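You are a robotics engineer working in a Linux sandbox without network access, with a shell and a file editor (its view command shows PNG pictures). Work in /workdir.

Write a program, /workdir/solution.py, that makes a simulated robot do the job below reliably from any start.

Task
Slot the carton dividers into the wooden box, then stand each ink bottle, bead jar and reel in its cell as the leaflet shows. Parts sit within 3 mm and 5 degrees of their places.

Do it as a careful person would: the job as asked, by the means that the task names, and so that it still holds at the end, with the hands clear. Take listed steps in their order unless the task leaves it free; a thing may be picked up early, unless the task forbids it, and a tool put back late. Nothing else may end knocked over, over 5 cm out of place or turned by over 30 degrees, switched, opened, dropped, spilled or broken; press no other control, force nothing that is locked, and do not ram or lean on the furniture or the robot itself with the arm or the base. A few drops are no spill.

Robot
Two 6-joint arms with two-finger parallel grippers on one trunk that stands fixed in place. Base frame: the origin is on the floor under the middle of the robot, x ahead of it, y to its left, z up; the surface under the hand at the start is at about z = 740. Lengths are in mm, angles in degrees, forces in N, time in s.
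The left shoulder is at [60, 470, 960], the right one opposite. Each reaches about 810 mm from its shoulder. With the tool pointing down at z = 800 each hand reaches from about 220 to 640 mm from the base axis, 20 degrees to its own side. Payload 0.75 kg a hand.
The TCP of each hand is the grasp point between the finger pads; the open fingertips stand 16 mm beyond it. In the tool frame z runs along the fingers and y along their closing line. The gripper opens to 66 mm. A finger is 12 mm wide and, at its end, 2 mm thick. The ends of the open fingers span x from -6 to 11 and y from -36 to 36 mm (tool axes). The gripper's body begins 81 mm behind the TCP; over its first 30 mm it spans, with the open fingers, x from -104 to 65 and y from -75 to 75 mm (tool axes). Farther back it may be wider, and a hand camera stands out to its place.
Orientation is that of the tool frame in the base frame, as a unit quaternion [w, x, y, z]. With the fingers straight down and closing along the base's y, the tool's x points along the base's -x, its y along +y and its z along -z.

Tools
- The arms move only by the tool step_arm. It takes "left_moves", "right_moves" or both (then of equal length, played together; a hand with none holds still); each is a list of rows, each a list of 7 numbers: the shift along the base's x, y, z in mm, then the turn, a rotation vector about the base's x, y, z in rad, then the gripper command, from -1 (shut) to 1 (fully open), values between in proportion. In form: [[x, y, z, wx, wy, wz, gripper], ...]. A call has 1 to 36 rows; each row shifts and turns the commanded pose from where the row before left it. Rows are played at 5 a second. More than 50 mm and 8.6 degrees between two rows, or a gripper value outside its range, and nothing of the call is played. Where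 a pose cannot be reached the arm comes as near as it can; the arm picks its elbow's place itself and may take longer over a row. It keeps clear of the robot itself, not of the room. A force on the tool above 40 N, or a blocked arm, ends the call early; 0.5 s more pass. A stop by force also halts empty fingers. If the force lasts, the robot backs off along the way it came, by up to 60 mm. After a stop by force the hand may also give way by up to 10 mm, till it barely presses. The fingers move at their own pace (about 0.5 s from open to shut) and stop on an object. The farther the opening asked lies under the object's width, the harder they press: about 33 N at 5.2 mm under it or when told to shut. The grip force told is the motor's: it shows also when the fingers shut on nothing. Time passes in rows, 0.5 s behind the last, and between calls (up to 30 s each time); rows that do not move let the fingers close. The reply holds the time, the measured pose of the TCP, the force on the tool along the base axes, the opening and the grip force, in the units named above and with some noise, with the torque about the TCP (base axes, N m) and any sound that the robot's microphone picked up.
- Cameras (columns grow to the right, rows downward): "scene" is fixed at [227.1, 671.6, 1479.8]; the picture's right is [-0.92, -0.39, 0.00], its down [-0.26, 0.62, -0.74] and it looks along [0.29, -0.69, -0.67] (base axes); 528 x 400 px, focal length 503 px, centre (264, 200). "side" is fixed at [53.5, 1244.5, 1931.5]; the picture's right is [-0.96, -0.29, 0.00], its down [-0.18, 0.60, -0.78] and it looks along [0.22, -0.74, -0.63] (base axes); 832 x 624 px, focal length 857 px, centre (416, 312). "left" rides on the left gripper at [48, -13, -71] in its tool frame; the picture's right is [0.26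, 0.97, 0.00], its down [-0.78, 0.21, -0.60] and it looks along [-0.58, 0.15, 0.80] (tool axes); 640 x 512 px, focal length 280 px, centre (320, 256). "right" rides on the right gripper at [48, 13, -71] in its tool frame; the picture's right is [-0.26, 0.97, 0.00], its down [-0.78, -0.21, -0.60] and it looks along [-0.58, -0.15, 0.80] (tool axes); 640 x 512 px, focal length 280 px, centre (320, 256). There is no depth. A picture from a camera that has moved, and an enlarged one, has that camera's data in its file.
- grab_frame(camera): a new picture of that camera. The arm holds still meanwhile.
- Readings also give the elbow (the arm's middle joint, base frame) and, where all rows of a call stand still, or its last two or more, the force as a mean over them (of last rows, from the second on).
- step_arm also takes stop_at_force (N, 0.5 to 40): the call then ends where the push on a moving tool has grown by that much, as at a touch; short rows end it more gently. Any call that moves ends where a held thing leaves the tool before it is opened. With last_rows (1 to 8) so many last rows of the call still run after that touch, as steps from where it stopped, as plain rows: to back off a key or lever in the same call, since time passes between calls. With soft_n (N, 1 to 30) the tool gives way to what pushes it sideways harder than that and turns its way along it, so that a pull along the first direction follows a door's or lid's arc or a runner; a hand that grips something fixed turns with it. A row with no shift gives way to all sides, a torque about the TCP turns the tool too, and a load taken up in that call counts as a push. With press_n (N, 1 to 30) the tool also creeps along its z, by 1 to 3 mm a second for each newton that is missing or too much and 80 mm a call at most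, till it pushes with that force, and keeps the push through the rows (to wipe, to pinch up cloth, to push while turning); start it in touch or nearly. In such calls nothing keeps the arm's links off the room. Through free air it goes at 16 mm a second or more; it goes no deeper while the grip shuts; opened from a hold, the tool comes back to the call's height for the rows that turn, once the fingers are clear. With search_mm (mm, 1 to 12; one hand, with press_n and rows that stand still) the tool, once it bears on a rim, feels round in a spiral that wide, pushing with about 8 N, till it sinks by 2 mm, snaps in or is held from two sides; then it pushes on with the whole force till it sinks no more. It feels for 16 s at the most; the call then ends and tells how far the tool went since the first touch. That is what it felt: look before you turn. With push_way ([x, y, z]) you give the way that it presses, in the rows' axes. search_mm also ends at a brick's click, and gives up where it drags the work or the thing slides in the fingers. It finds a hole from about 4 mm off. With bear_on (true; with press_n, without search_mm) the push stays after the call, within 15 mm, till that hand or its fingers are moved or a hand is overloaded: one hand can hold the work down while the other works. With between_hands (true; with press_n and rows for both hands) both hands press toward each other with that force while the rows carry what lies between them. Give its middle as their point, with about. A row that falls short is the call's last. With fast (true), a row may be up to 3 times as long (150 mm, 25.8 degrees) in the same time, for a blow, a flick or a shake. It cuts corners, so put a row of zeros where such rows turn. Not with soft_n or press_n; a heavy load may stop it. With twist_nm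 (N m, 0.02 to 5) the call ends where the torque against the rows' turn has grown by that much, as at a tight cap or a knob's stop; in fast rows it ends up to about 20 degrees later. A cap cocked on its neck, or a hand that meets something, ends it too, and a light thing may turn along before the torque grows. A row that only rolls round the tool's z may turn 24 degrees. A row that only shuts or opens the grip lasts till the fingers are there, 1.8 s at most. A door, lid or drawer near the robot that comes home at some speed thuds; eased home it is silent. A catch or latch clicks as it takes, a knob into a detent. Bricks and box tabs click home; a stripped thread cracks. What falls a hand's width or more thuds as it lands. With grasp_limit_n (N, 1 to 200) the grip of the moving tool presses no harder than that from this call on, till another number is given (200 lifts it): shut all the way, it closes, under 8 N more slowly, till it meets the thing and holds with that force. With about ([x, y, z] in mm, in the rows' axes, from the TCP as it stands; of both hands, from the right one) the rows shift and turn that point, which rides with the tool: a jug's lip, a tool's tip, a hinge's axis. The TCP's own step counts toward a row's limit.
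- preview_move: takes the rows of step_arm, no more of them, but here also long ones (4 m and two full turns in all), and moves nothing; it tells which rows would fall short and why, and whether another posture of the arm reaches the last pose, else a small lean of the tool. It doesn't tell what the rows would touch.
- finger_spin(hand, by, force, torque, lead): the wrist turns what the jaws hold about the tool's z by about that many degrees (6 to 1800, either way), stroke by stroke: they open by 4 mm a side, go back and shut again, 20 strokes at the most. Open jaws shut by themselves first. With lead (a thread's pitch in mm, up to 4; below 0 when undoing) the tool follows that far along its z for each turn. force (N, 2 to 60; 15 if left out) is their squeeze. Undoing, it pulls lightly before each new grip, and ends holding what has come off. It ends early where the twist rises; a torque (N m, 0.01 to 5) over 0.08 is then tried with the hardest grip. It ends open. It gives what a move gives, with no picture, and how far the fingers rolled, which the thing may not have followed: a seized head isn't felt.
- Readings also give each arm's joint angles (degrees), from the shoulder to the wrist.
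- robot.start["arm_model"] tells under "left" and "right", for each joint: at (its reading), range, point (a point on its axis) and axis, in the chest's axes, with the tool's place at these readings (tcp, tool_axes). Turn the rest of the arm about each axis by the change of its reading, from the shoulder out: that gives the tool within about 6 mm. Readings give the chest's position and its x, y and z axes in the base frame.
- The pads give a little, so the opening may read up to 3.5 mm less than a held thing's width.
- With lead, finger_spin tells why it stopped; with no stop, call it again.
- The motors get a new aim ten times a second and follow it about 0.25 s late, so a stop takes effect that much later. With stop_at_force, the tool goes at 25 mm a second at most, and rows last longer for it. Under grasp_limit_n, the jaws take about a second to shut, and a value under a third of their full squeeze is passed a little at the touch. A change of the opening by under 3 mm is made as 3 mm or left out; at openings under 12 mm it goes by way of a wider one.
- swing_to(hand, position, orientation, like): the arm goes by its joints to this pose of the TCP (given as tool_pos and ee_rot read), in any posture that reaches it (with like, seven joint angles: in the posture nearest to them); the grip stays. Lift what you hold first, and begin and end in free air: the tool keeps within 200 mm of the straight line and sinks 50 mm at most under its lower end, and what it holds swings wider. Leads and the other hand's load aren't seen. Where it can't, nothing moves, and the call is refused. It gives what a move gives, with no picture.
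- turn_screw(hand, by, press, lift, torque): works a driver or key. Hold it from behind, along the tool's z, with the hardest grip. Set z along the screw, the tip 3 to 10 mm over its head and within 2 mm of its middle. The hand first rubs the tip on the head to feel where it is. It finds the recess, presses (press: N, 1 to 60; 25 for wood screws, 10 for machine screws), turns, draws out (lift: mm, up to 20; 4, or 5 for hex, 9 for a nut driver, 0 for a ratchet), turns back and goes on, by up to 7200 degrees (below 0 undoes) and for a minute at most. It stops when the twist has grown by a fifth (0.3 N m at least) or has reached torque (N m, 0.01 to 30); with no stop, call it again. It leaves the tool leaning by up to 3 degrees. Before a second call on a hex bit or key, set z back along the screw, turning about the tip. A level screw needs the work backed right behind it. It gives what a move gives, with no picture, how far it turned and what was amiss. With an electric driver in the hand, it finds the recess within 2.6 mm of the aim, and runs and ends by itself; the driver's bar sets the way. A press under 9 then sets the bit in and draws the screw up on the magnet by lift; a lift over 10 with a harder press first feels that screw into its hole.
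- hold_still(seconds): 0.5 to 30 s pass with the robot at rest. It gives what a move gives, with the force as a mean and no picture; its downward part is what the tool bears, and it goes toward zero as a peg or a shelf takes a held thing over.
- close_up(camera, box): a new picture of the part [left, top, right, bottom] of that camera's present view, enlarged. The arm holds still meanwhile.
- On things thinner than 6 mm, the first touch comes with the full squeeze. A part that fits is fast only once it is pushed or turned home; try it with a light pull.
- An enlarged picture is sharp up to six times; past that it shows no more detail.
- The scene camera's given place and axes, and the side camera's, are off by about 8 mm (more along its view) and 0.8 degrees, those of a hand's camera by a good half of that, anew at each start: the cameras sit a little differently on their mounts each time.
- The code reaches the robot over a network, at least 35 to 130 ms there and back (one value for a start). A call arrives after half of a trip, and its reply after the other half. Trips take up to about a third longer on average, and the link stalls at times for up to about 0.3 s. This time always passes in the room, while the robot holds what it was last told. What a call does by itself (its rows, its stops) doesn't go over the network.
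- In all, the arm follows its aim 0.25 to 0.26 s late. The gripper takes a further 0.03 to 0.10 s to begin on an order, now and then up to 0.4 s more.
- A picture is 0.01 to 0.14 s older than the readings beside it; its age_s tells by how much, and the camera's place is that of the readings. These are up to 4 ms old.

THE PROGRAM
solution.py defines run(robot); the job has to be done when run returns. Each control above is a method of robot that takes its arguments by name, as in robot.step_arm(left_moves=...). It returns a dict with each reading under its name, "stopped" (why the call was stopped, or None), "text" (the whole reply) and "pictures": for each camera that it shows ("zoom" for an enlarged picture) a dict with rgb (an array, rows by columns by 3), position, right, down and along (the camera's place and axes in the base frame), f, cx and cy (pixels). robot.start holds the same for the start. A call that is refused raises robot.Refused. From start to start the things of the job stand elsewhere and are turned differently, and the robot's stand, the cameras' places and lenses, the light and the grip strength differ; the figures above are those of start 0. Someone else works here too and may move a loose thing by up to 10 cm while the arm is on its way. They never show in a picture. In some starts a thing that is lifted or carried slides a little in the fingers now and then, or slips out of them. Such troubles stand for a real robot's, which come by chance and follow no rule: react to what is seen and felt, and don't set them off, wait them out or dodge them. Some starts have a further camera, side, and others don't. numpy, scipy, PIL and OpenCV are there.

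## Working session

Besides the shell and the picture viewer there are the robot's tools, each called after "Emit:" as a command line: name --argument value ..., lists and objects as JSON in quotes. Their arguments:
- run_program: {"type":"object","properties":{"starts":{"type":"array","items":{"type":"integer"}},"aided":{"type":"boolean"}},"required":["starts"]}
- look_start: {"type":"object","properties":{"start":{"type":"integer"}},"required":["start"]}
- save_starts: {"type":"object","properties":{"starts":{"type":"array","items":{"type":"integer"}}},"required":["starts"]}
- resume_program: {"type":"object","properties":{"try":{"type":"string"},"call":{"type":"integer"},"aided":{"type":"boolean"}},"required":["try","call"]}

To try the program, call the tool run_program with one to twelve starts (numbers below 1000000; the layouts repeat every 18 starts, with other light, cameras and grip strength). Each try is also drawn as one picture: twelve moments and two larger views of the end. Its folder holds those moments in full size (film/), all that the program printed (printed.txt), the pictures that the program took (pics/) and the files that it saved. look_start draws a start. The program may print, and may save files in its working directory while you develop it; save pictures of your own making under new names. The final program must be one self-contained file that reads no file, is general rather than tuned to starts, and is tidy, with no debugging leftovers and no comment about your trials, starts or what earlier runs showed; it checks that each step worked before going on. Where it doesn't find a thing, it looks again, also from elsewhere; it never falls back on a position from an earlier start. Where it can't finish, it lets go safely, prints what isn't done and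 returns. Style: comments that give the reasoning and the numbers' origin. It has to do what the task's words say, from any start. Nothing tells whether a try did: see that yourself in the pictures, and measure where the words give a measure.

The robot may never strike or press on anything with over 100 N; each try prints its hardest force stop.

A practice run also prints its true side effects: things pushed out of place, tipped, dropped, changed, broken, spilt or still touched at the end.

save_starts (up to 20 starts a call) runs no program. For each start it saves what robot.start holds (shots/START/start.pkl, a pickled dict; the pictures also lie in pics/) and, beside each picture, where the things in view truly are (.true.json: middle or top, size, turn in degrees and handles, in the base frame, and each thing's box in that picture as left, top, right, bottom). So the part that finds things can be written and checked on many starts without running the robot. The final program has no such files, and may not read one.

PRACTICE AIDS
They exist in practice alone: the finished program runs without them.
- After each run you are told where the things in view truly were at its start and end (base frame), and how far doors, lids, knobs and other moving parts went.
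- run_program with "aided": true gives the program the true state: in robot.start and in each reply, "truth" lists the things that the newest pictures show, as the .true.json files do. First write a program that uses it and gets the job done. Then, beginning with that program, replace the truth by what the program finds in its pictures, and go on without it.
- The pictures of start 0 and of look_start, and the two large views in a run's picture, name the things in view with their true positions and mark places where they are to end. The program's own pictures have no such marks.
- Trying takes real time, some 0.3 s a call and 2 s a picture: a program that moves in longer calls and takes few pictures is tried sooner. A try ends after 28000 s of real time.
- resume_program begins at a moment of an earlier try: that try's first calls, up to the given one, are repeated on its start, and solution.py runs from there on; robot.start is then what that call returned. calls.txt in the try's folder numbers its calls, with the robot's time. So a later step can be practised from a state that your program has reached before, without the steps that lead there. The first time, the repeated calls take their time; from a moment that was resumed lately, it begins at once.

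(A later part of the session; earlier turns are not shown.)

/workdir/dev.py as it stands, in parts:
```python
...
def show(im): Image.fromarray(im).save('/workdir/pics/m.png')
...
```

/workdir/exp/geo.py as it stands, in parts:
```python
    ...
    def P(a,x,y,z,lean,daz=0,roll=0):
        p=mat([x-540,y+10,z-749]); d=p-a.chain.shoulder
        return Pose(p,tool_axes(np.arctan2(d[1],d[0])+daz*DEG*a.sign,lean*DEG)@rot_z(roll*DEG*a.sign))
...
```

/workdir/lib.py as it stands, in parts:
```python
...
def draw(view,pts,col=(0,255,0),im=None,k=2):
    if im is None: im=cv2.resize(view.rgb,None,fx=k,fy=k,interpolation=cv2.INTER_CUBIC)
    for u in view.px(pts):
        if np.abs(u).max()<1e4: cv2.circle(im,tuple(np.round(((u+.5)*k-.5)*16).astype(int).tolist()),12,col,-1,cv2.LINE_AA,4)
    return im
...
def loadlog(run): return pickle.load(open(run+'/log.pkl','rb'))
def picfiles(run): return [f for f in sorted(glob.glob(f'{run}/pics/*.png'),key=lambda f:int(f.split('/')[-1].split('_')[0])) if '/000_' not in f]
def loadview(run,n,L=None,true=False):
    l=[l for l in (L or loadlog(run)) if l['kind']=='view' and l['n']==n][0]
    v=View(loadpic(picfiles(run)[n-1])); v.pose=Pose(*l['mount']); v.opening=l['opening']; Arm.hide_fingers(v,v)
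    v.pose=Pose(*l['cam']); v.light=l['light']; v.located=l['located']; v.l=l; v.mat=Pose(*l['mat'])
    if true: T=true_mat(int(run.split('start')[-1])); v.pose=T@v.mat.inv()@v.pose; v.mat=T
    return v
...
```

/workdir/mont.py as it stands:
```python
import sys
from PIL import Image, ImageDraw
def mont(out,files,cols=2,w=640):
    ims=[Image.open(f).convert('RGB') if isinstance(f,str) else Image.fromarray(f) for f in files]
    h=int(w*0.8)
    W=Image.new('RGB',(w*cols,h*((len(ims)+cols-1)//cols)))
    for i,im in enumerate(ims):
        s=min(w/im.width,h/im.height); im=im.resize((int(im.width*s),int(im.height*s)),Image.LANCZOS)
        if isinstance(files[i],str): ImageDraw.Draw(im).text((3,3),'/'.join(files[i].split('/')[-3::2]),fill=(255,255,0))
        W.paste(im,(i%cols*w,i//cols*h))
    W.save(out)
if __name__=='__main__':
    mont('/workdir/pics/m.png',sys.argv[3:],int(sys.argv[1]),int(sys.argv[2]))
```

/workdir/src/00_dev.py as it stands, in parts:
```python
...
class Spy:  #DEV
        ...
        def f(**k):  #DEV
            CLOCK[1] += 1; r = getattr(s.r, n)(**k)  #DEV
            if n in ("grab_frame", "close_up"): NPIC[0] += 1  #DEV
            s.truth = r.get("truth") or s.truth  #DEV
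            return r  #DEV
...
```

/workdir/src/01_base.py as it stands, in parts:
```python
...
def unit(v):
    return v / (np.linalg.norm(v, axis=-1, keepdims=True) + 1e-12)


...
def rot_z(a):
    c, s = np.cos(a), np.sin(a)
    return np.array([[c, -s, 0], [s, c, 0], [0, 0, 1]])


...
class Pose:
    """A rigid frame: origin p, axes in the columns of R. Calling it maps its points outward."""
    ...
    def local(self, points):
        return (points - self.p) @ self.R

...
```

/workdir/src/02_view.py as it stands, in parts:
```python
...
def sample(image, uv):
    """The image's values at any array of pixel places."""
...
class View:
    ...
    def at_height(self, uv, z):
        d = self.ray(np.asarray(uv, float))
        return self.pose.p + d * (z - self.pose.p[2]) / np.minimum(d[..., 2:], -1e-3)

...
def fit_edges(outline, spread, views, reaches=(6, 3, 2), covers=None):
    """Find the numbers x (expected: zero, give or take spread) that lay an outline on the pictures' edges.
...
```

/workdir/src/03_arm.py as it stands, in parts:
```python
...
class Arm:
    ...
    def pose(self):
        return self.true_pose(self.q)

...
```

View /workdir/start0/pics/000_scene.png

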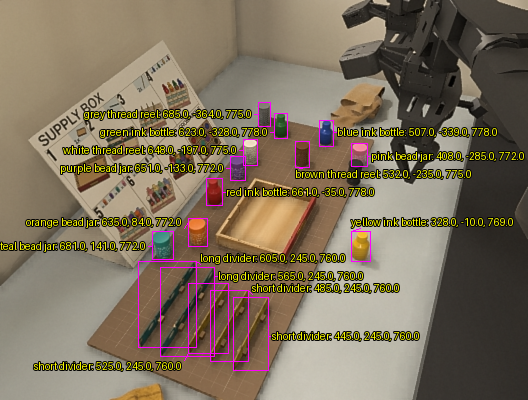

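```bash
cd /workdir && head -30 runs/007_start0/printed.txt; grep -E "mount|mat|False" runs/007_start18/printed.txt; ls runs/007_start0/pics | grep png | tr '\n' ' '; ./py mont.py 2 640 runs/007_start0/pics/{059,060}_*.png
```

```text
0/0 p0 mat [525.0 -15.0 749.0] [0.0 0.0 0.0] 0.71
5/5 p2 mount True [-3.73 0.14 3.31 -0.34 -0.22 -0.3]
5/6 p3 look left True [-24.7 -2.61 -2.11] [0.65 -2.78 -3.14]
7/7 p3  go [-0.23 -3.19 0.31] [0.04 -0.11 -0.08]
7/8 p4 look left True [-0.45 1.77 -0.72] [-0.09 0.04 -0.0]
11/9 p4  go [0.91 1.55 2.16] [-0.25 -0.11 0.1]
11/10 p5 look left True [1.13 0.74 -0.24] [-0.05 0.24 -0.12]
16/11 p5  go [-0.41 0.64 0.5] [0.04 -0.06 0.81]
16/12 p6 look left True [-0.35 0.39 0.45] [-0.04 -0.06 -0.01]
18/14 p6  settle True 2 [-0.12 -0.14 -0.4] [0.02 -0.03 0.02] [0.01 0.17 0.12 -0.12 0.11 0.22]
18/15 p7 look left True [0.17 -0.31 -0.28] [0.08 -0.04 0.05]
22/20 p9 mount True [2.45 -2.5 3.58 0.35 -0.05 0.2]
22/21 p10 look right True [-15.48 -3.01 4.07] [1.66 3.77 -4.49]
24/22 p10  go [-0.99 -0.96 1.03] [-0.06 0.13 -0.21]
24/23 p11 look right True [-0.08 -0.59 -0.45] [-0.01 0.07 -0.04]
28/24 p11  go [1.19 -2.0 -0.48] [-0.06 -0.13 0.11]
28/25 p12 look right True [1.37 -0.74 0.08] [-0.14 0.2 0.1]
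33/26 p12  go [0.42 -0.22 -1.51] [0.13 0.01 -0.62]
33/27 p13 look right True [-0.72 -0.11 0.0] [0.06 -0.12 -0.02]
35/29 p13  settle True 2 [-0.45 -0.16 0.06] [0.15 0.41 0.22] [0.07 0.1 -0.1 -0.12 0.15 0.25]
35/30 p14 look right True [-0.12 -0.09 0.07] [-0.01 0.04 0.02]
37/31 p14  go [-0.15 1.11 -1.86] [-0.04 0.16 -0.62]
37/32 p15 look left True [0.83 1.29 -0.45] [-0.05 0.11 -0.04]
38/33 p15  settle True 1 [0.58 -0.52 0.39] [-0.13 -0.42 0.06] [-0.08 0.11 0.05 -0.02 0.29 -0.21]
38/34 p16 look left True [-0.18 -0.25 -0.07] [-0.04 -0.03 -0.03]
40/37 p18  go [-1.07 -0.02 -1.99] [0.08 0.29 0.33]
40/38 p19 look left True [-0.41 0.3 0.06] [-0.04 -0.01 -0.0]
41/39 p19  settle True 1 [-0.48 0.3 -0.35] [0.28 0.12 0.18] [-0.05 0.03 -0.02 -0.07 0.22 0.16]
41/40 p20 look left True [0.03 -0.05 -0.19] [0.02 -0.03 -0.03]
44/43 p22  go [-0.38 -0.06 1.05] [0.0 0.11 0.27]
0/0 p0 mat [555.0 -50.0 749.0] [0.0 0.0 -1.5] 0.66
5/5 p2 mount True [-1.9 -3.08 -5.83 -0.2 -0.24 0.45]
22/20 p9 mount True [-0.04 2.85 0.31 -0.25 0.13 0.07]
47/44 p19  settle False 8 [1.22 -0.74 -0.76] [0.34 -0.18 -0.18] [0.02 0.04 0.22 -0.1 0.0 0.17]
000_left.png 000_right.png 000_scene.png 000_side.png 002_left.png 004_left.png 006_left.png 009_left.png 012_left.png 014_left.png 018_left.png 020_right.png 022_right.png 024_right.png 027_right.png 030_right.png 032_right.png 036_right.png 038_left.png 040_left.png 041_zoom.png 042_zoom.png 045_left.png 047_left.png 048_zoom.png 049_zoom.png 051_left.png 054_left.png 055_zoom.png 057_left.png 061_right.png 063_right.png 064_zoom.png 065_zoom.png 066_zoom.png 067_zoom.png 068_zoom.png 069_zoom.png 073_right.png 074_right.png 075_zoom.png 076_zoom.png 077_zoom.png 078_zoom.png 079_zoom.png 080_zoom.png 084_right.png 094_right.png 095_zoom.png 096_zoom.png 097_zoom.png 100_right.png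 111_right.png 112_zoom.png 113_zoom.png 116_right.png 121_right.png 122_zoom.png 123_zoom.png 124_zoom.png 127_right.png 138_right.png 139_zoom.png 140_zoom.png Traceback (most recent call last):
  File "/workdir/mont.py", line 13, in <module>
    mont('/workdir/pics/m.png',sys.argv[3:],int(sys.argv[1]),int(sys.argv[2]))
    ~~~~^^^^^^^^^^^^^^^^^^^^^^^^^^^^^^^^^^^^^^^^^^^^^^^^^^^^^^^^^^^^^^^^^^^^^^
  File "/workdir/mont.py", line 4, in mont
    ims=[Image.open(f).convert('RGB') if isinstance(f,str) else Image.fromarray(f) for f in files]
         ~~~~~~~~~~^^^
    fp = builtins.open(filename, "rb")
FileNotFoundError: [Errno 2] No such file or directory: 'runs/007_start0/pics/059_*.png'
```

```bash
cd /workdir && ./py mont.py 2 640 runs/007_start0/pics/{139,140}_*.png runs/007_start18/pics/$(ls runs/007_start18/pics | grep png | tail -1) runs/007_start0/pics/138*.png
```

```text
(no output)
```

View /workdir/pics/m.png

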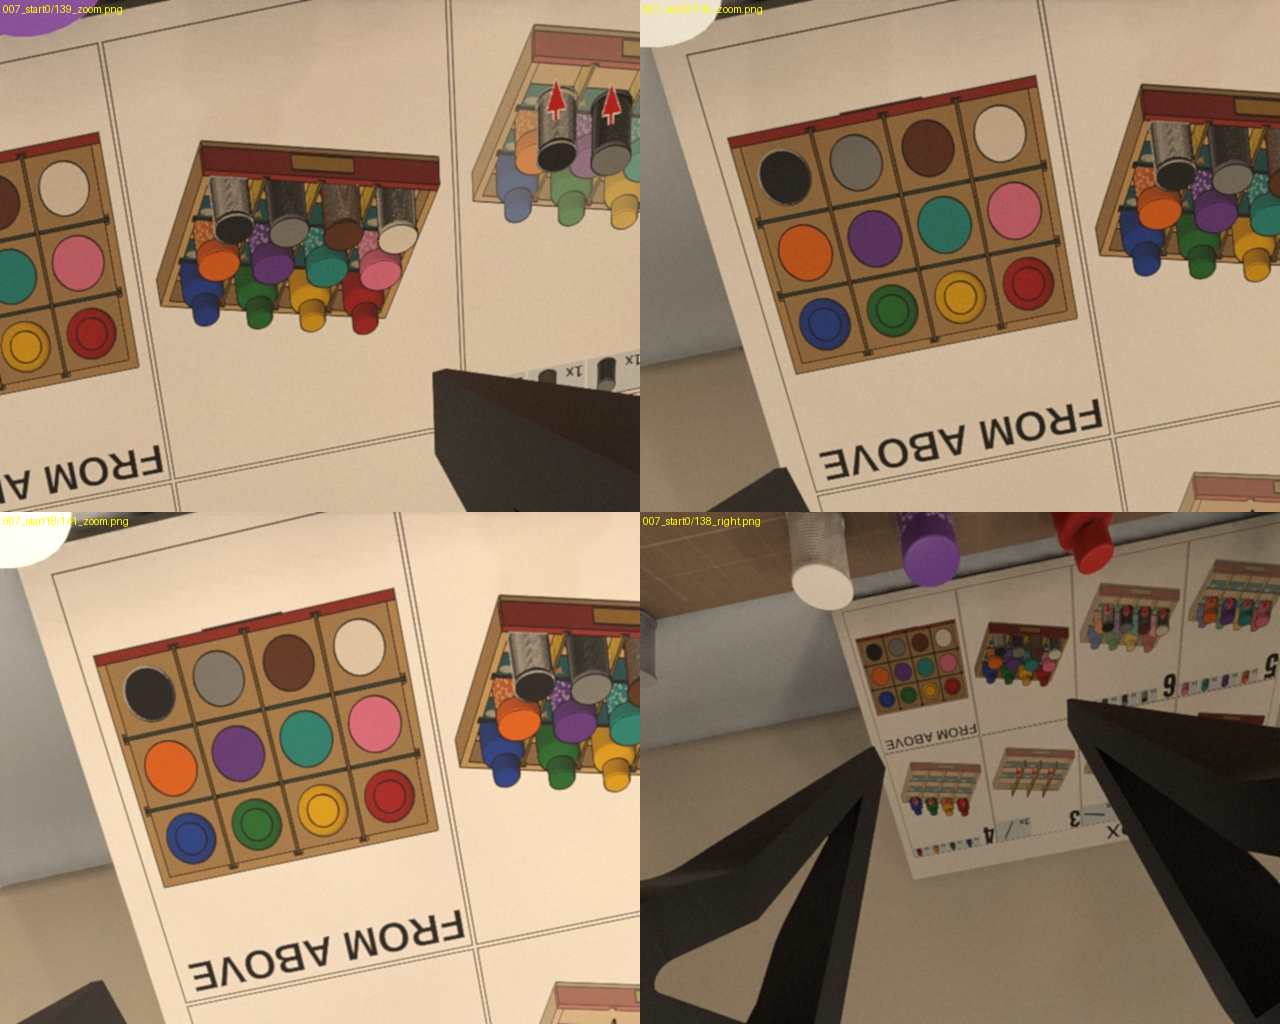

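```bash
cd /workdir && ./py mont.py 3 426 runs/007_start0/pics/{079,080,095,096,097,112,113,122,123,124,111,121}_*.png
```

```text
(no output)
```

View /workdir/pics/m.png

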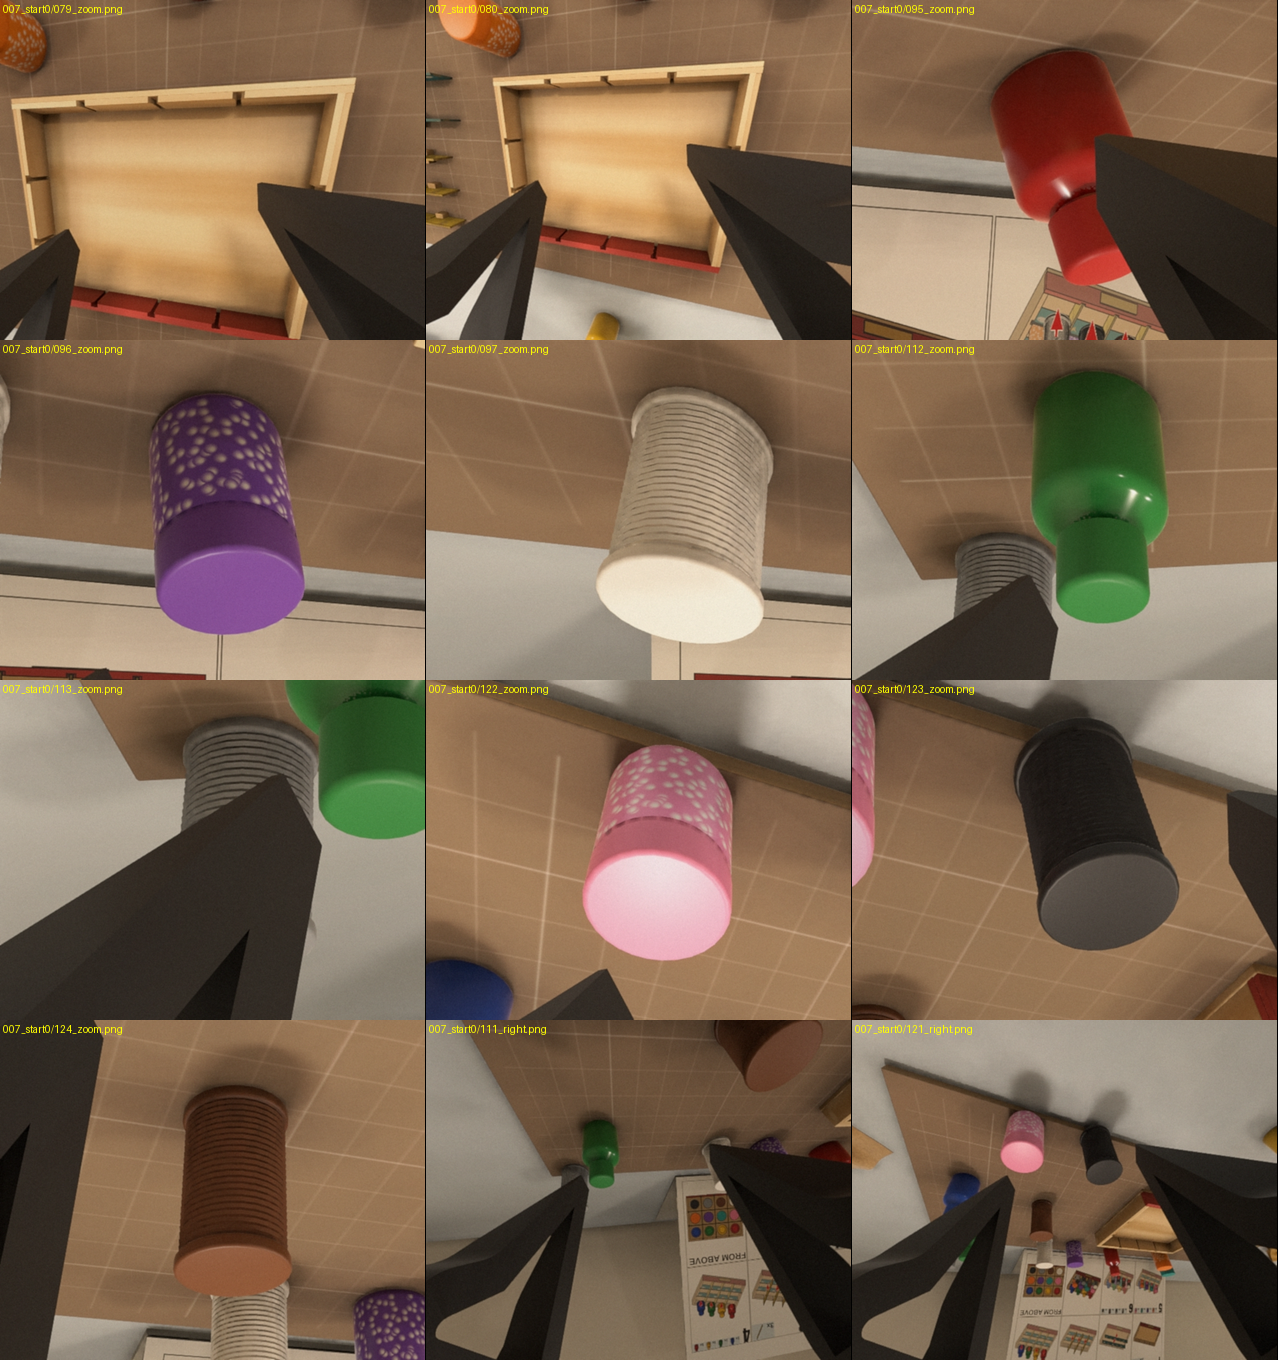

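```bash
cd /workdir && ./py mont.py 3 520 runs/007_start0/pics/{064,065,066,067,068,075,076,077,078}_*.png
```

```text
(no output)
```

View /workdir/pics/m.png

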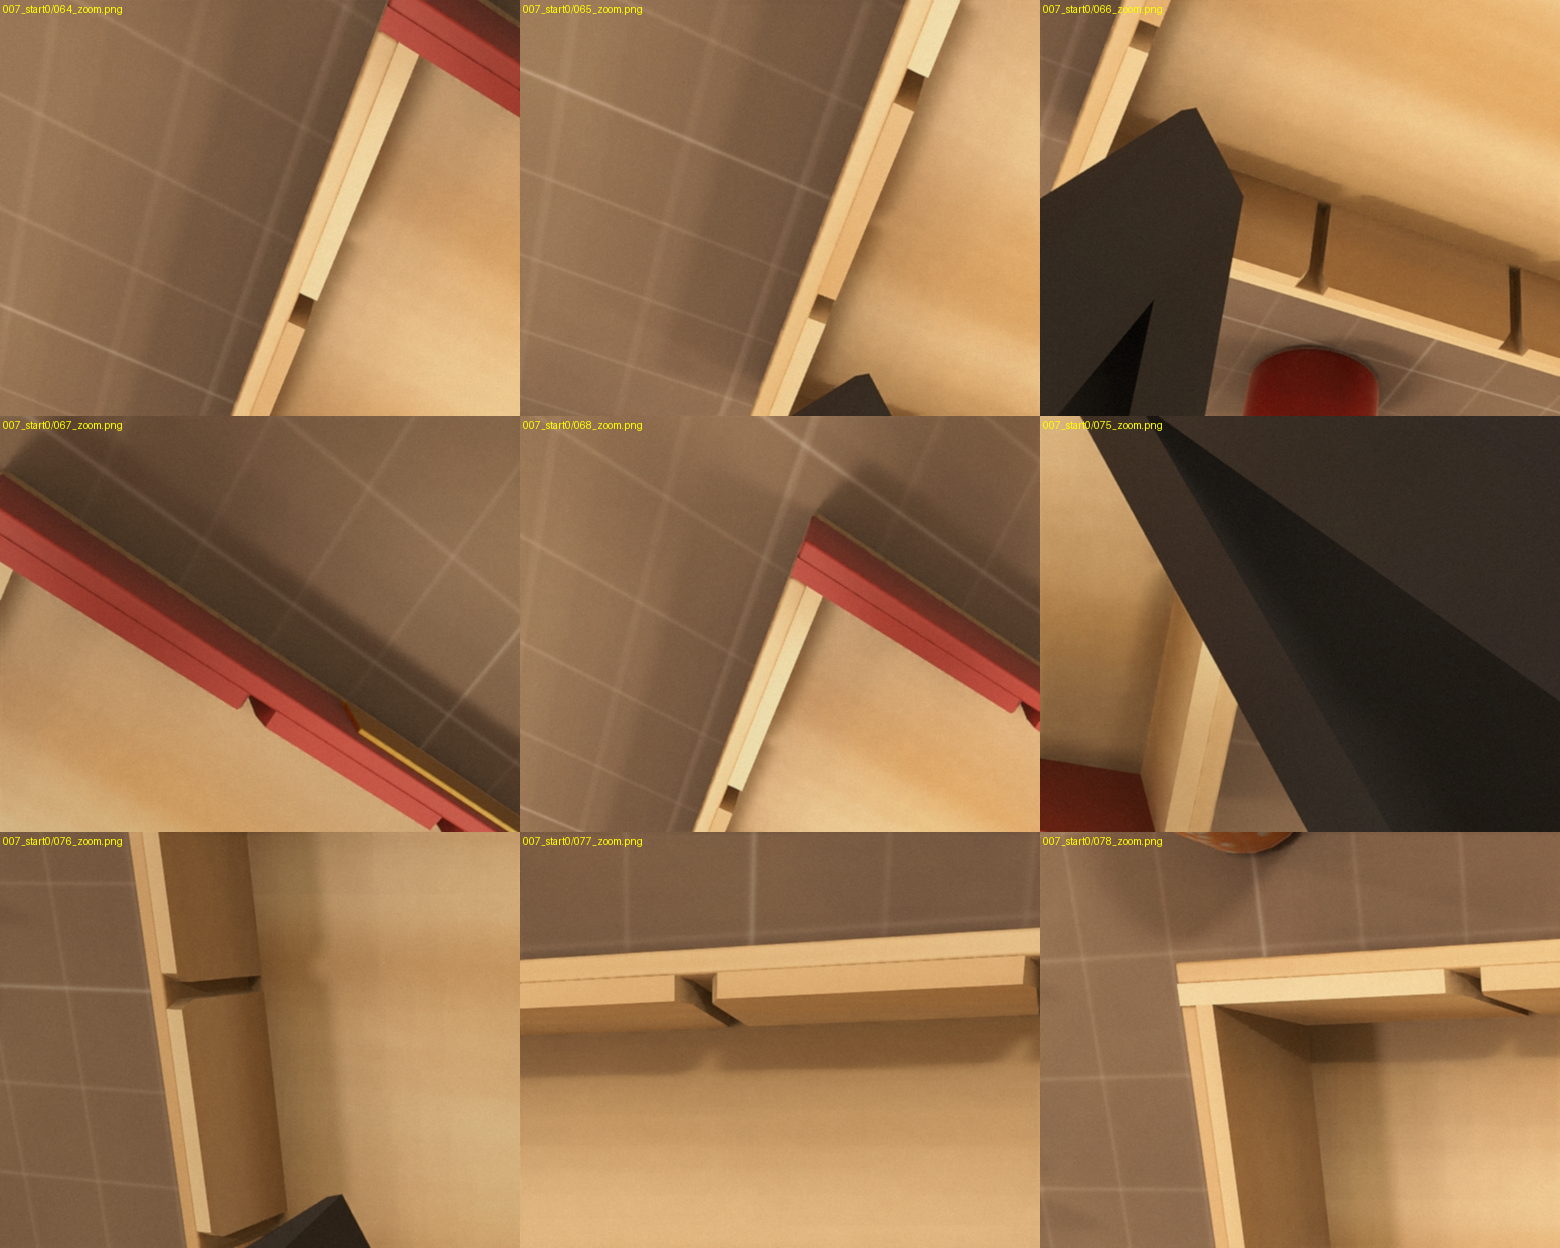

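```bash
cd /workdir && cat dev.py && cat > exp/t1.py <<'E'
from lib import *
run='runs/007_start0'; L=loadlog(run)
F=picfiles(run); idx={int(f.split('/')[-1][:3]):i+1 for i,f in enumerate(F)}
for k in (61,63,73,74,79,80,66): 
    v=loadview(run,idx[k],L,True); print(k,idx[k],v.pose.p,v.f)
v=loadview(run,idx[80],L,True)
for z in (765,770,775,780): print(z,v.at_height(np.array([[101,113],[508,93],[442,405.]]),z))
E
./py exp/t1.py
```

```text
import numpy as np, pickle, json, glob, cv2, sys
from PIL import Image
from mont import mont
np.set_printoptions(suppress=True,linewidth=170,precision=2)
def loadpic(path):
    m=json.load(open(path[:-4]+'.json')); m={k:np.array(v) if isinstance(v,list) else v for k,v in m.items()}
    m['rgb']=np.array(Image.open(path).convert('RGB')); m['path']=path; return m
def picn(run,n,cam='*'): return loadpic(glob.glob(f'{run}/pics/{n:03d}_{cam}.png')[0])
def rect(rgb,C,R,f,cx,cy,z,x0,x1,y0,y1,res):
    X,Y=np.meshgrid(np.arange(x0,x1,res),np.arange(y0,y1,res),indexing='ij')
    P=(np.stack([X,Y,np.full_like(X,z)],-1)-C)@R
    w=np.maximum(P[...,2],1e-3)
    return cv2.remap(rgb,(P[...,0]/w*f+cx-.5).astype('f4'),(P[...,1]/w*f+cy-.5).astype('f4'),cv2.INTER_LINEAR)
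def rectp(p,*a): return rect(p['rgb'],p['position'],np.stack([p['right'],p['down'],p['along']],1),p['f'],p['cx'],p['cy'],*a)
def show(im): Image.fromarray(im).save('/workdir/pics/m.png')
def picn(run,n,cam='*'):
    L=[l['n'] for l in pickle.load(open(run+'/log.pkl','rb')) if l['kind']=='pic']
    F=[f for f in sorted(glob.glob(f'{run}/pics/*.png'),key=lambda f:int(f.split('/')[-1].split('_')[0])) if '/000_' not in f]
    return loadpic(F[L.index(n)])
61 27 [ 417.97 -103.51  917.14] 279.8
63 28 [ 419.9  -106.24  917.3 ] 279.8
73 35 [558.16 -59.93 937.03] 279.8
74 36 [558.15 -59.92 937.03] 279.8
79 41 [558.15 -59.92 937.03] 412.6
80 42 [558.15 -59.92 937.03] 324.8
66 31 [ 419.99 -106.35  917.29] 1390.7
765 [[ 596.87   93.99  765.  ]
 [ 594.43 -107.33  765.  ]
 [ 444.83 -107.87  765.  ]]
770 [[ 595.74   89.51  770.  ]
 [ 593.37 -105.95  770.  ]
 [ 448.12 -106.47  770.  ]]
775 [[ 594.62   85.04  775.  ]
 [ 592.32 -104.58  775.  ]
 [ 451.42 -105.08  775.  ]]
780 [[ 593.49   80.57  780.  ]
 [ 591.26 -103.2   780.  ]
 [ 454.71 -103.69  780.  ]]
```

```bash
cd /workdir && cat > exp/t1.py <<'E'
from lib import *
names='x y yaw top ox oy ix iy floor px py mouth gx gy gw'.split()
x0=np.array([522,-10,0,774,72.5,95,65.5,88,753,45,45,3,69.5,92,1.5])
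sp=np.array([3,3,.02,3,2,2,2,2,3,1,1,1,1,1,1])
def outline(x,v):
    cx,cy,yaw,top,ox,oy,ix,iy,fl,px,py,mo,gx,gy,gw=x0+x
    B=Pose([cx,cy,0],rot_z(yaw)); c=B.local(v.pose.p); P=[];W=[];Fc=[]
    def seg(a,b,n,f=True):
        a=np.array(a,float);b=np.array(b,float)
        for t in (np.arange(n)+.5)/n: P.append(a+(b-a)*t);W.append(unit(b-a));Fc.append(f)
    for s in(-1,1):
        seg((s*ox,-oy,top),(s*ox,oy,top),60); seg((-ox,s*oy,top),(ox,s*oy,top),50)
        seg((s*ix,-iy,top),(s*ix,iy,top),60); seg((-ix,s*iy,top),(ix,s*iy,top),50)
        seg((s*ix,-iy,fl),(s*ix,iy,fl),40,s*c[0]<ix-20); seg((-ix,s*iy,fl),(ix,s*iy,fl),30,s*c[1]<iy-20)
        for e in(-1,1):
            for k in(-1,0,1):
                seg((s*(ix+.7),k*py+e*mo,top),(s*(gx-.7),k*py+e*mo,top),4)
                seg((s*ix,k*py+e*gw,fl+2),(s*ix,k*py+e*gw,top-7),6,s*c[0]<ix-80)
                seg((s*gx,k*py,top),(s*gx,k*py+e*2,top),2)
            for k in(-.5,.5):
                seg((k*px+e*mo,s*(iy+.7),top),(k*px+e*mo,s*(gy-.7),top),4)
                seg((k*px+e*gw,s*iy,fl+2),(k*px+e*gw,s*iy,top-7),6,s*c[1]<iy-80)
                seg((k*px,s*gy,top),(k*px+e*2,s*gy,top),2)
    return B(np.array(P)),np.array(W)@B.R.T,np.array(Fc)
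for run in('runs/007_start18','runs/007_start0'):
    L=loadlog(run); V=[loadview(run,n,L,True) for n in range(29,43)]
    base=x0.copy()
    f=fit_edges(outline,sp,[v for v in V if v.f<500],(8,4,2)); x0=x0+f.x
    f=fit_edges(outline,sp,V,(10,6,3,2,2)); print(f.share,f.shown); print(' '.join('%s=%.2f(%.2f)'%k for k in zip(names,x0+f.x,f.spread)))
    x0=x0+f.x
ims=[]
for i in(0,2,9,11):
    p,w,fc=outline(0*x0,V[i]); ims.append(draw(V[i],p[fc],k=1))
mont('pics/m.png',ims,2,640)
E
./py exp/t1.py
```

```text
0.9474577 2984
x=520.25(0.01) y=-9.70(0.01) yaw=0.00(0.00) top=775.88(0.02) ox=72.43(0.01) oy=95.01(0.02) ix=66.46(0.01) iy=88.93(0.02) floor=754.09(0.05) px=45.07(0.05) py=45.02(0.03) mouth=2.87(0.02) gx=69.51(0.03) gy=91.94(0.03) gw=1.36(0.03)
0.94357085 3184
x=520.17(0.01) y=-9.61(0.01) yaw=0.00(0.00) top=775.80(0.03) ox=72.49(0.01) oy=94.90(0.02) ix=66.51(0.01) iy=88.92(0.02) floor=753.94(0.05) px=45.06(0.05) py=45.02(0.03) mouth=2.87(0.02) gx=69.57(0.03) gy=91.95(0.03) gw=1.37(0.03)
```

View /workdir/pics/m.png

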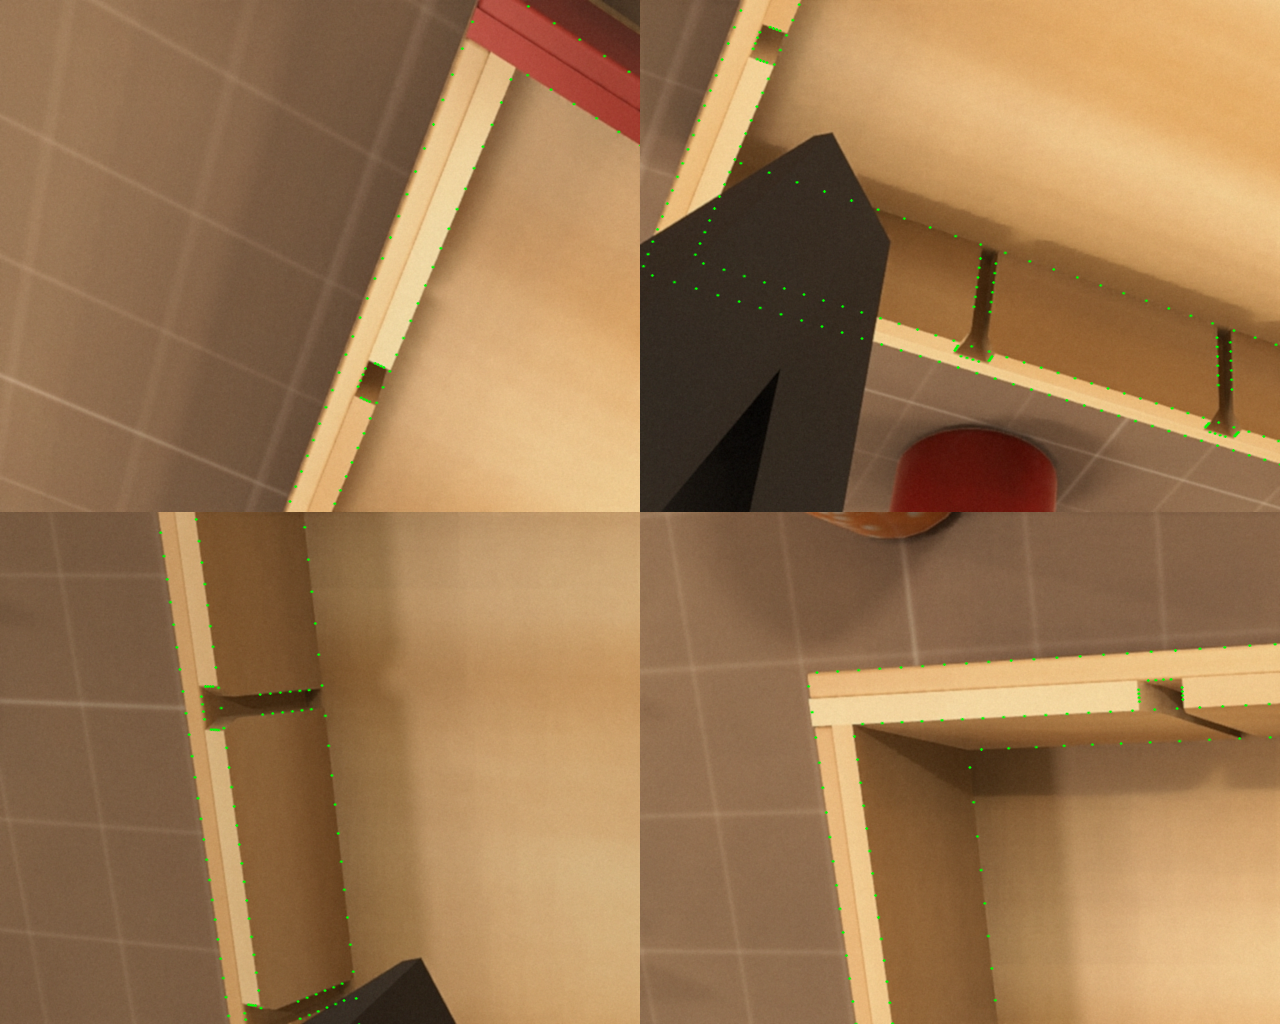

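```bash
cd /workdir
./py mont.py 3 520 runs/007_start0/pics/{041,042,048,049,055,047}_*.png
```

```text
(no output)
```

View /workdir/pics/m.png

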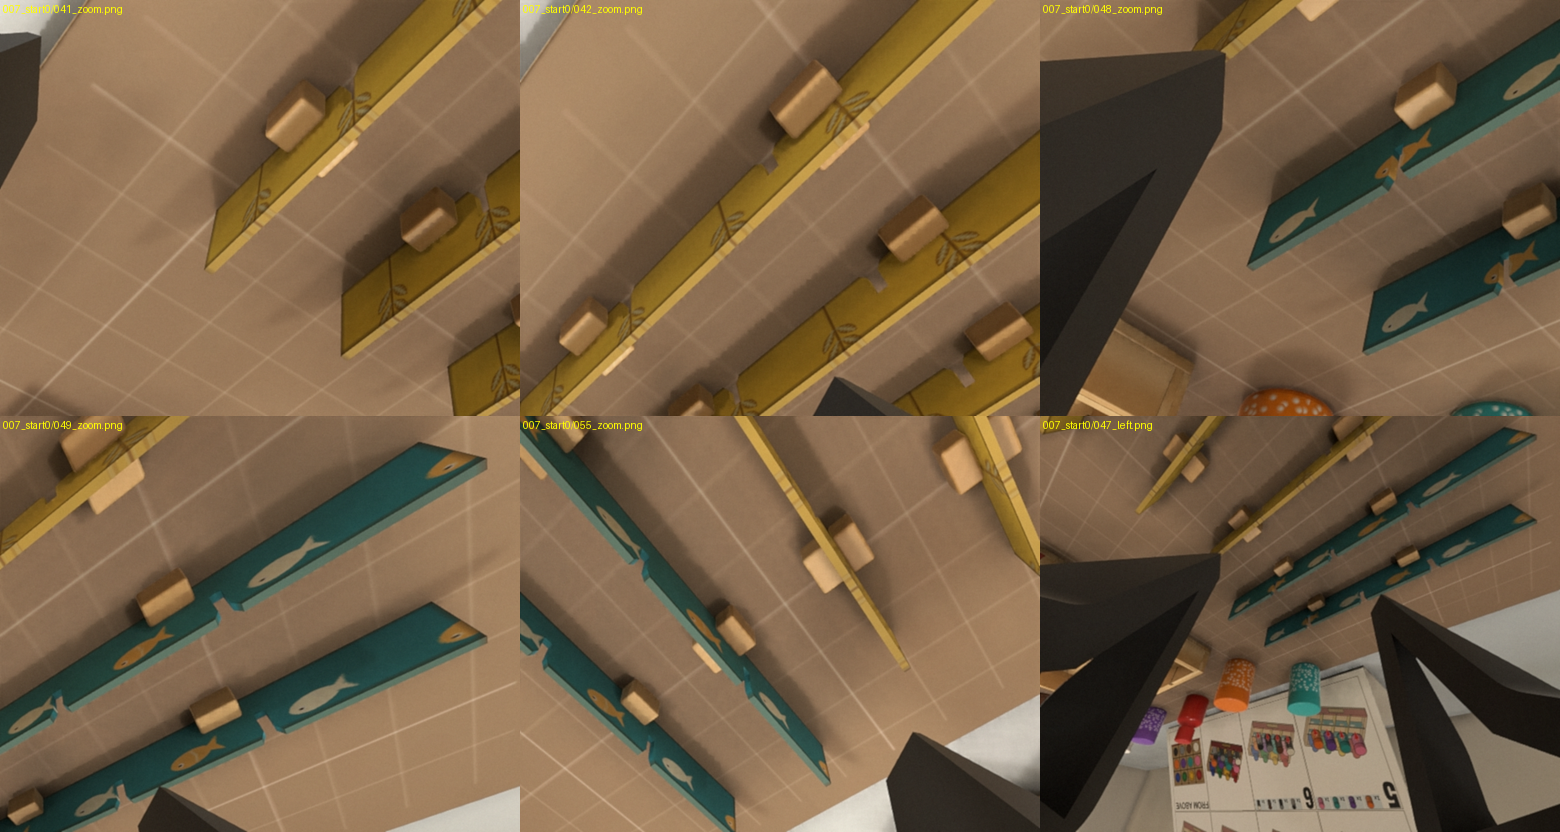

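```bash
cd /workdir && cat > exp/t2.py <<'E'
from lib import *
run='runs/007_start18'; L=loadlog(run)
def plane(v,o,a,b,ra,rb,res=.1):
    A,B=np.meshgrid(np.arange(*ra,res),np.arange(*rb,res)[::-1]); im=sample(v.rgb,v.px(np.array(o)+A[...,None]*a+B[...,None]*b)).copy()
    for k in range(int(ra[0]),int(ra[1])):
        if k%5==0: im[::8 if k%10 else 3,int(round((k-ra[0])/res))]=(255,255,255) if k else (0,255,0)
    for k in range(int(rb[0])+1,int(rb[1])):
        if k%5==0: im[len(im)-1-int(round((k-rb[0])/res)),::8 if k%10 else 3]=(255,255,255) if k else (0,255,0)
    return im
a=plane(loadview(run,18,L,True),(484,245,749),Y,Z,(-75,75),(-4,26))
b=plane(loadview(run,22,L,True),(604,245,749),Y,Z,(-50,100),(-4,26))
ims=[]
run='runs/007_start0'; L=loadlog(run)
for n,p in((50,(623,-328,749)),(46,(651,-133,749)),(47,(648,-197,749))):
    v=loadview(run,n,L,True); u=unit(np.cross(Z,v.pose.p-p)); ims.append(plane(v,p,u,Z,(-25,25),(-12,68)))
show(np.vstack([a,b,np.hstack(ims)]))
E
./py exp/t2.py
```

```text
(no output)
```

View /workdir/pics/m.png

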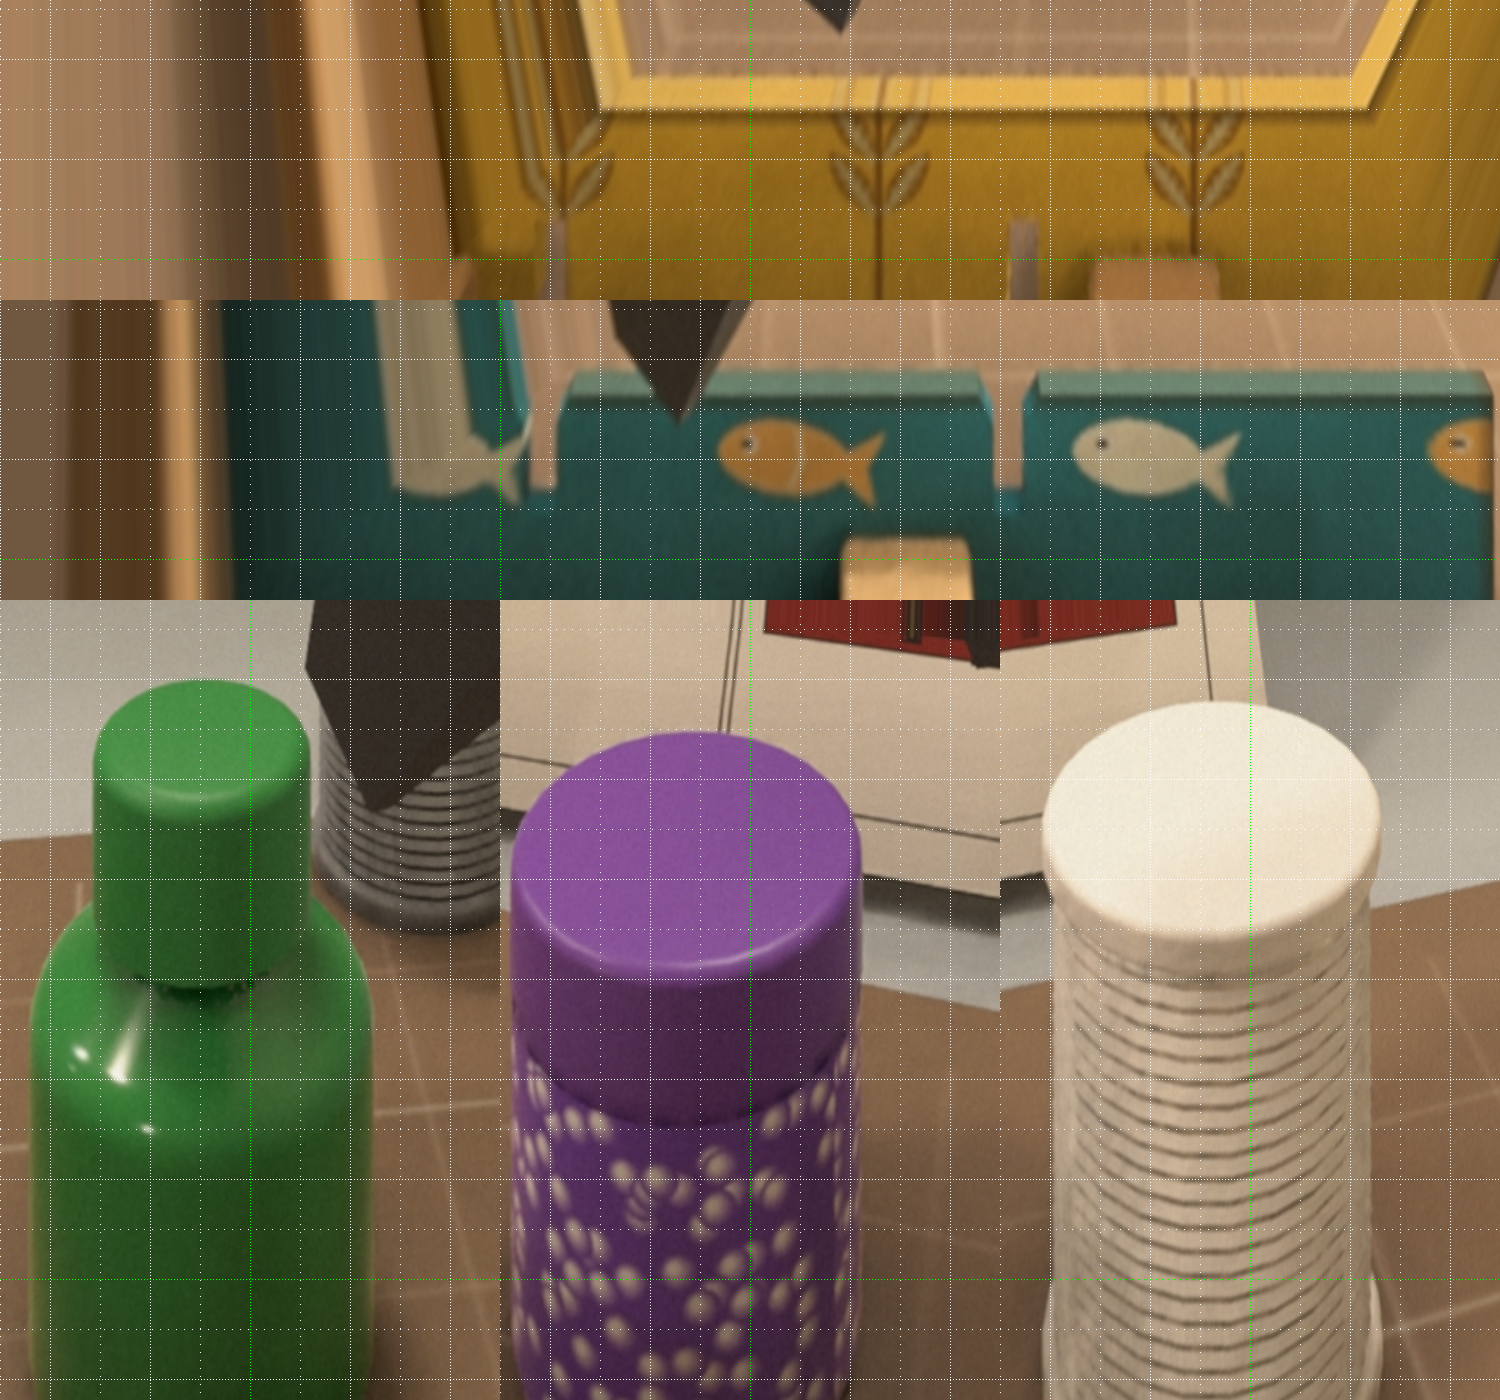

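```bash
cd /workdir && cat > exp/t3.py <<'E'
from lib import *
def lathe(rings,sides,pose,cam,n=48):
    c=pose.local(cam); rho=np.hypot(c[0],c[1]); t0=np.arctan2(c[1],c[0]); P=[];W=[];F=[]
    th=t0+np.arange(n)*2*np.pi/n; e=np.stack([np.cos(th),np.sin(th),0*th],1)
    for r,h,fil,up,lim in rings:
        m=e*(r-fil)+Z*(h-up*fil); a=((c-m)*e).sum(1); b=(c[2]-m[:,2])*up
        phi=np.arctan2(-a*np.sign(b),np.abs(b)); ok=(phi>0)&(phi<lim)
        P.append(m+fil*(e*np.cos(phi)[:,None]+Z*up*np.sin(phi)[:,None])); W.append(np.cross(Z,e)); F.append(ok)
    for r,h0,h1 in sides:
        for s in(-1,1):
            t=t0+s*np.arccos(min(r/rho,1)); h=np.linspace(h0,h1,14)
            P.append(np.c_[0*h+r*np.cos(t),0*h+r*np.sin(t),h]);W.append(np.tile(Z,(14,1)));F.append(h*0+rho>r)
    return pose(np.concatenate(P)),np.concatenate(W)@pose.R.T,np.concatenate(F)
M={'bottle':([16.5,1.5,36,4,10.3,58,1.5],lambda r,f0,hs,fs,rc,H,f1:([(r,0,f0,-1,1.6),(r,hs,fs,1,.8),(rc,H,f1,1,1.6)],[(r,3,30),(rc,48,55)])),
 'jar':([17,1.5,17,47,1.5],lambda r,f0,rc,H,f1:([(r,0,f0,-1,1.6),(rc,H,f1,1,1.6)],[(r,3,30),(rc,37,45)])),
 'reel':([16,1,15,52,1],lambda r,f0,rc,H,f1:([(r,0,f0,-1,1.6),(r,H,f1,1,1.6)],[(rc,12,40)]))}
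ims=[]
for run in('runs/007_start0','runs/007_start18'):
  L=loadlog(run)
  for k,p,ns in(('bottle',(623,-328),(50,49,53,11,12)),('jar',(408,-285),(54,53)),('reel',(648,-197),(47,44,58)),('reel',(532,-235),(56,53,49))):
    V=[loadview(run,n,L,True) for n in ns]; q0,fn=M[k]
    ol=lambda x,v:lathe(*fn(*(q0+x[2:])),Pose([p[0]+10+x[0],p[1]+x[1],749]),v.pose.p)
    sp=np.r_[3,3,[.1 if q in(58,47,52) else 2 if q in(36,4) else .4 for q in q0]]
    f=fit_edges(ol,sp,V,(25,12,6,3,2,2)); print(k,round(f.share,2),f.x[:2]+[10,0],q0+f.x[2:])
    P,W,F=ol(f.x,V[0]); ims.append(draw(V[0],P[F],(255,255,0),k=1))
  # mat outline
  V=[loadview(run,n,L,True) for n in (3,4,5,6,10,11,12,13,53,49)]
  def ol(x,v):
    a,b,c,d=np.array([390,690,-390,370])+x; P=[];W=[]
    for u,w in(((a,c),(a,d)),((b,c),(b,d)),((a,c),(b,c)),((a,d),(b,d))):
        P.append(np.linspace([*u,749],[*w,749],100));W.append(np.tile(unit(P[-1][1]-P[-1][0]),(100,1)))
    return np.concatenate(P),np.concatenate(W),np.repeat([v.pose.p[0]>a,v.pose.p[0]<b,v.pose.p[1]>c,v.pose.p[1]<d],100)
  f=fit_edges(ol,[5]*4,V,(12,6,3,2)); print('mat',f.x,f.spread,f.share)
mont('pics/m.png',ims[:4],2,560)
E
./py exp/t3.py
```

```text
bottle 0.35 [0.13 3.38] [15.47  1.38 40.68  0.84  9.37 57.98  1.7 ]
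jar 0.16 [6.44 3.28] [15.76  1.53 16.72 46.98  1.68]
reel 0.32 [10.63  1.35] [16.39  1.07 16.93 52.01  0.91]
reel 0.24 [10.58  1.5 ] [16.2   1.1  15.42 52.01  0.93]
mat [ 0.72 -0.54  0.69 -0.05] [0.13 0.1  0.05 0.07] 0.912614
bottle 0.81 [-4.7   5.26] [16.04  1.58 44.6  -1.94 10.29 57.94  1.9 ]
jar 0.27 [6.44 1.86] [15.54  1.55 19.04 47.    1.48]
reel 0.77 [-4.4   4.97] [16.01  1.   15.04 51.94  1.34]
reel 0.17 [11.74  1.67] [16.04  1.05 14.82 51.99  1.07]
mat [ 0.71 -0.53  0.7  -0.17] [0.09 0.11 0.05 0.07] 0.9159354
```

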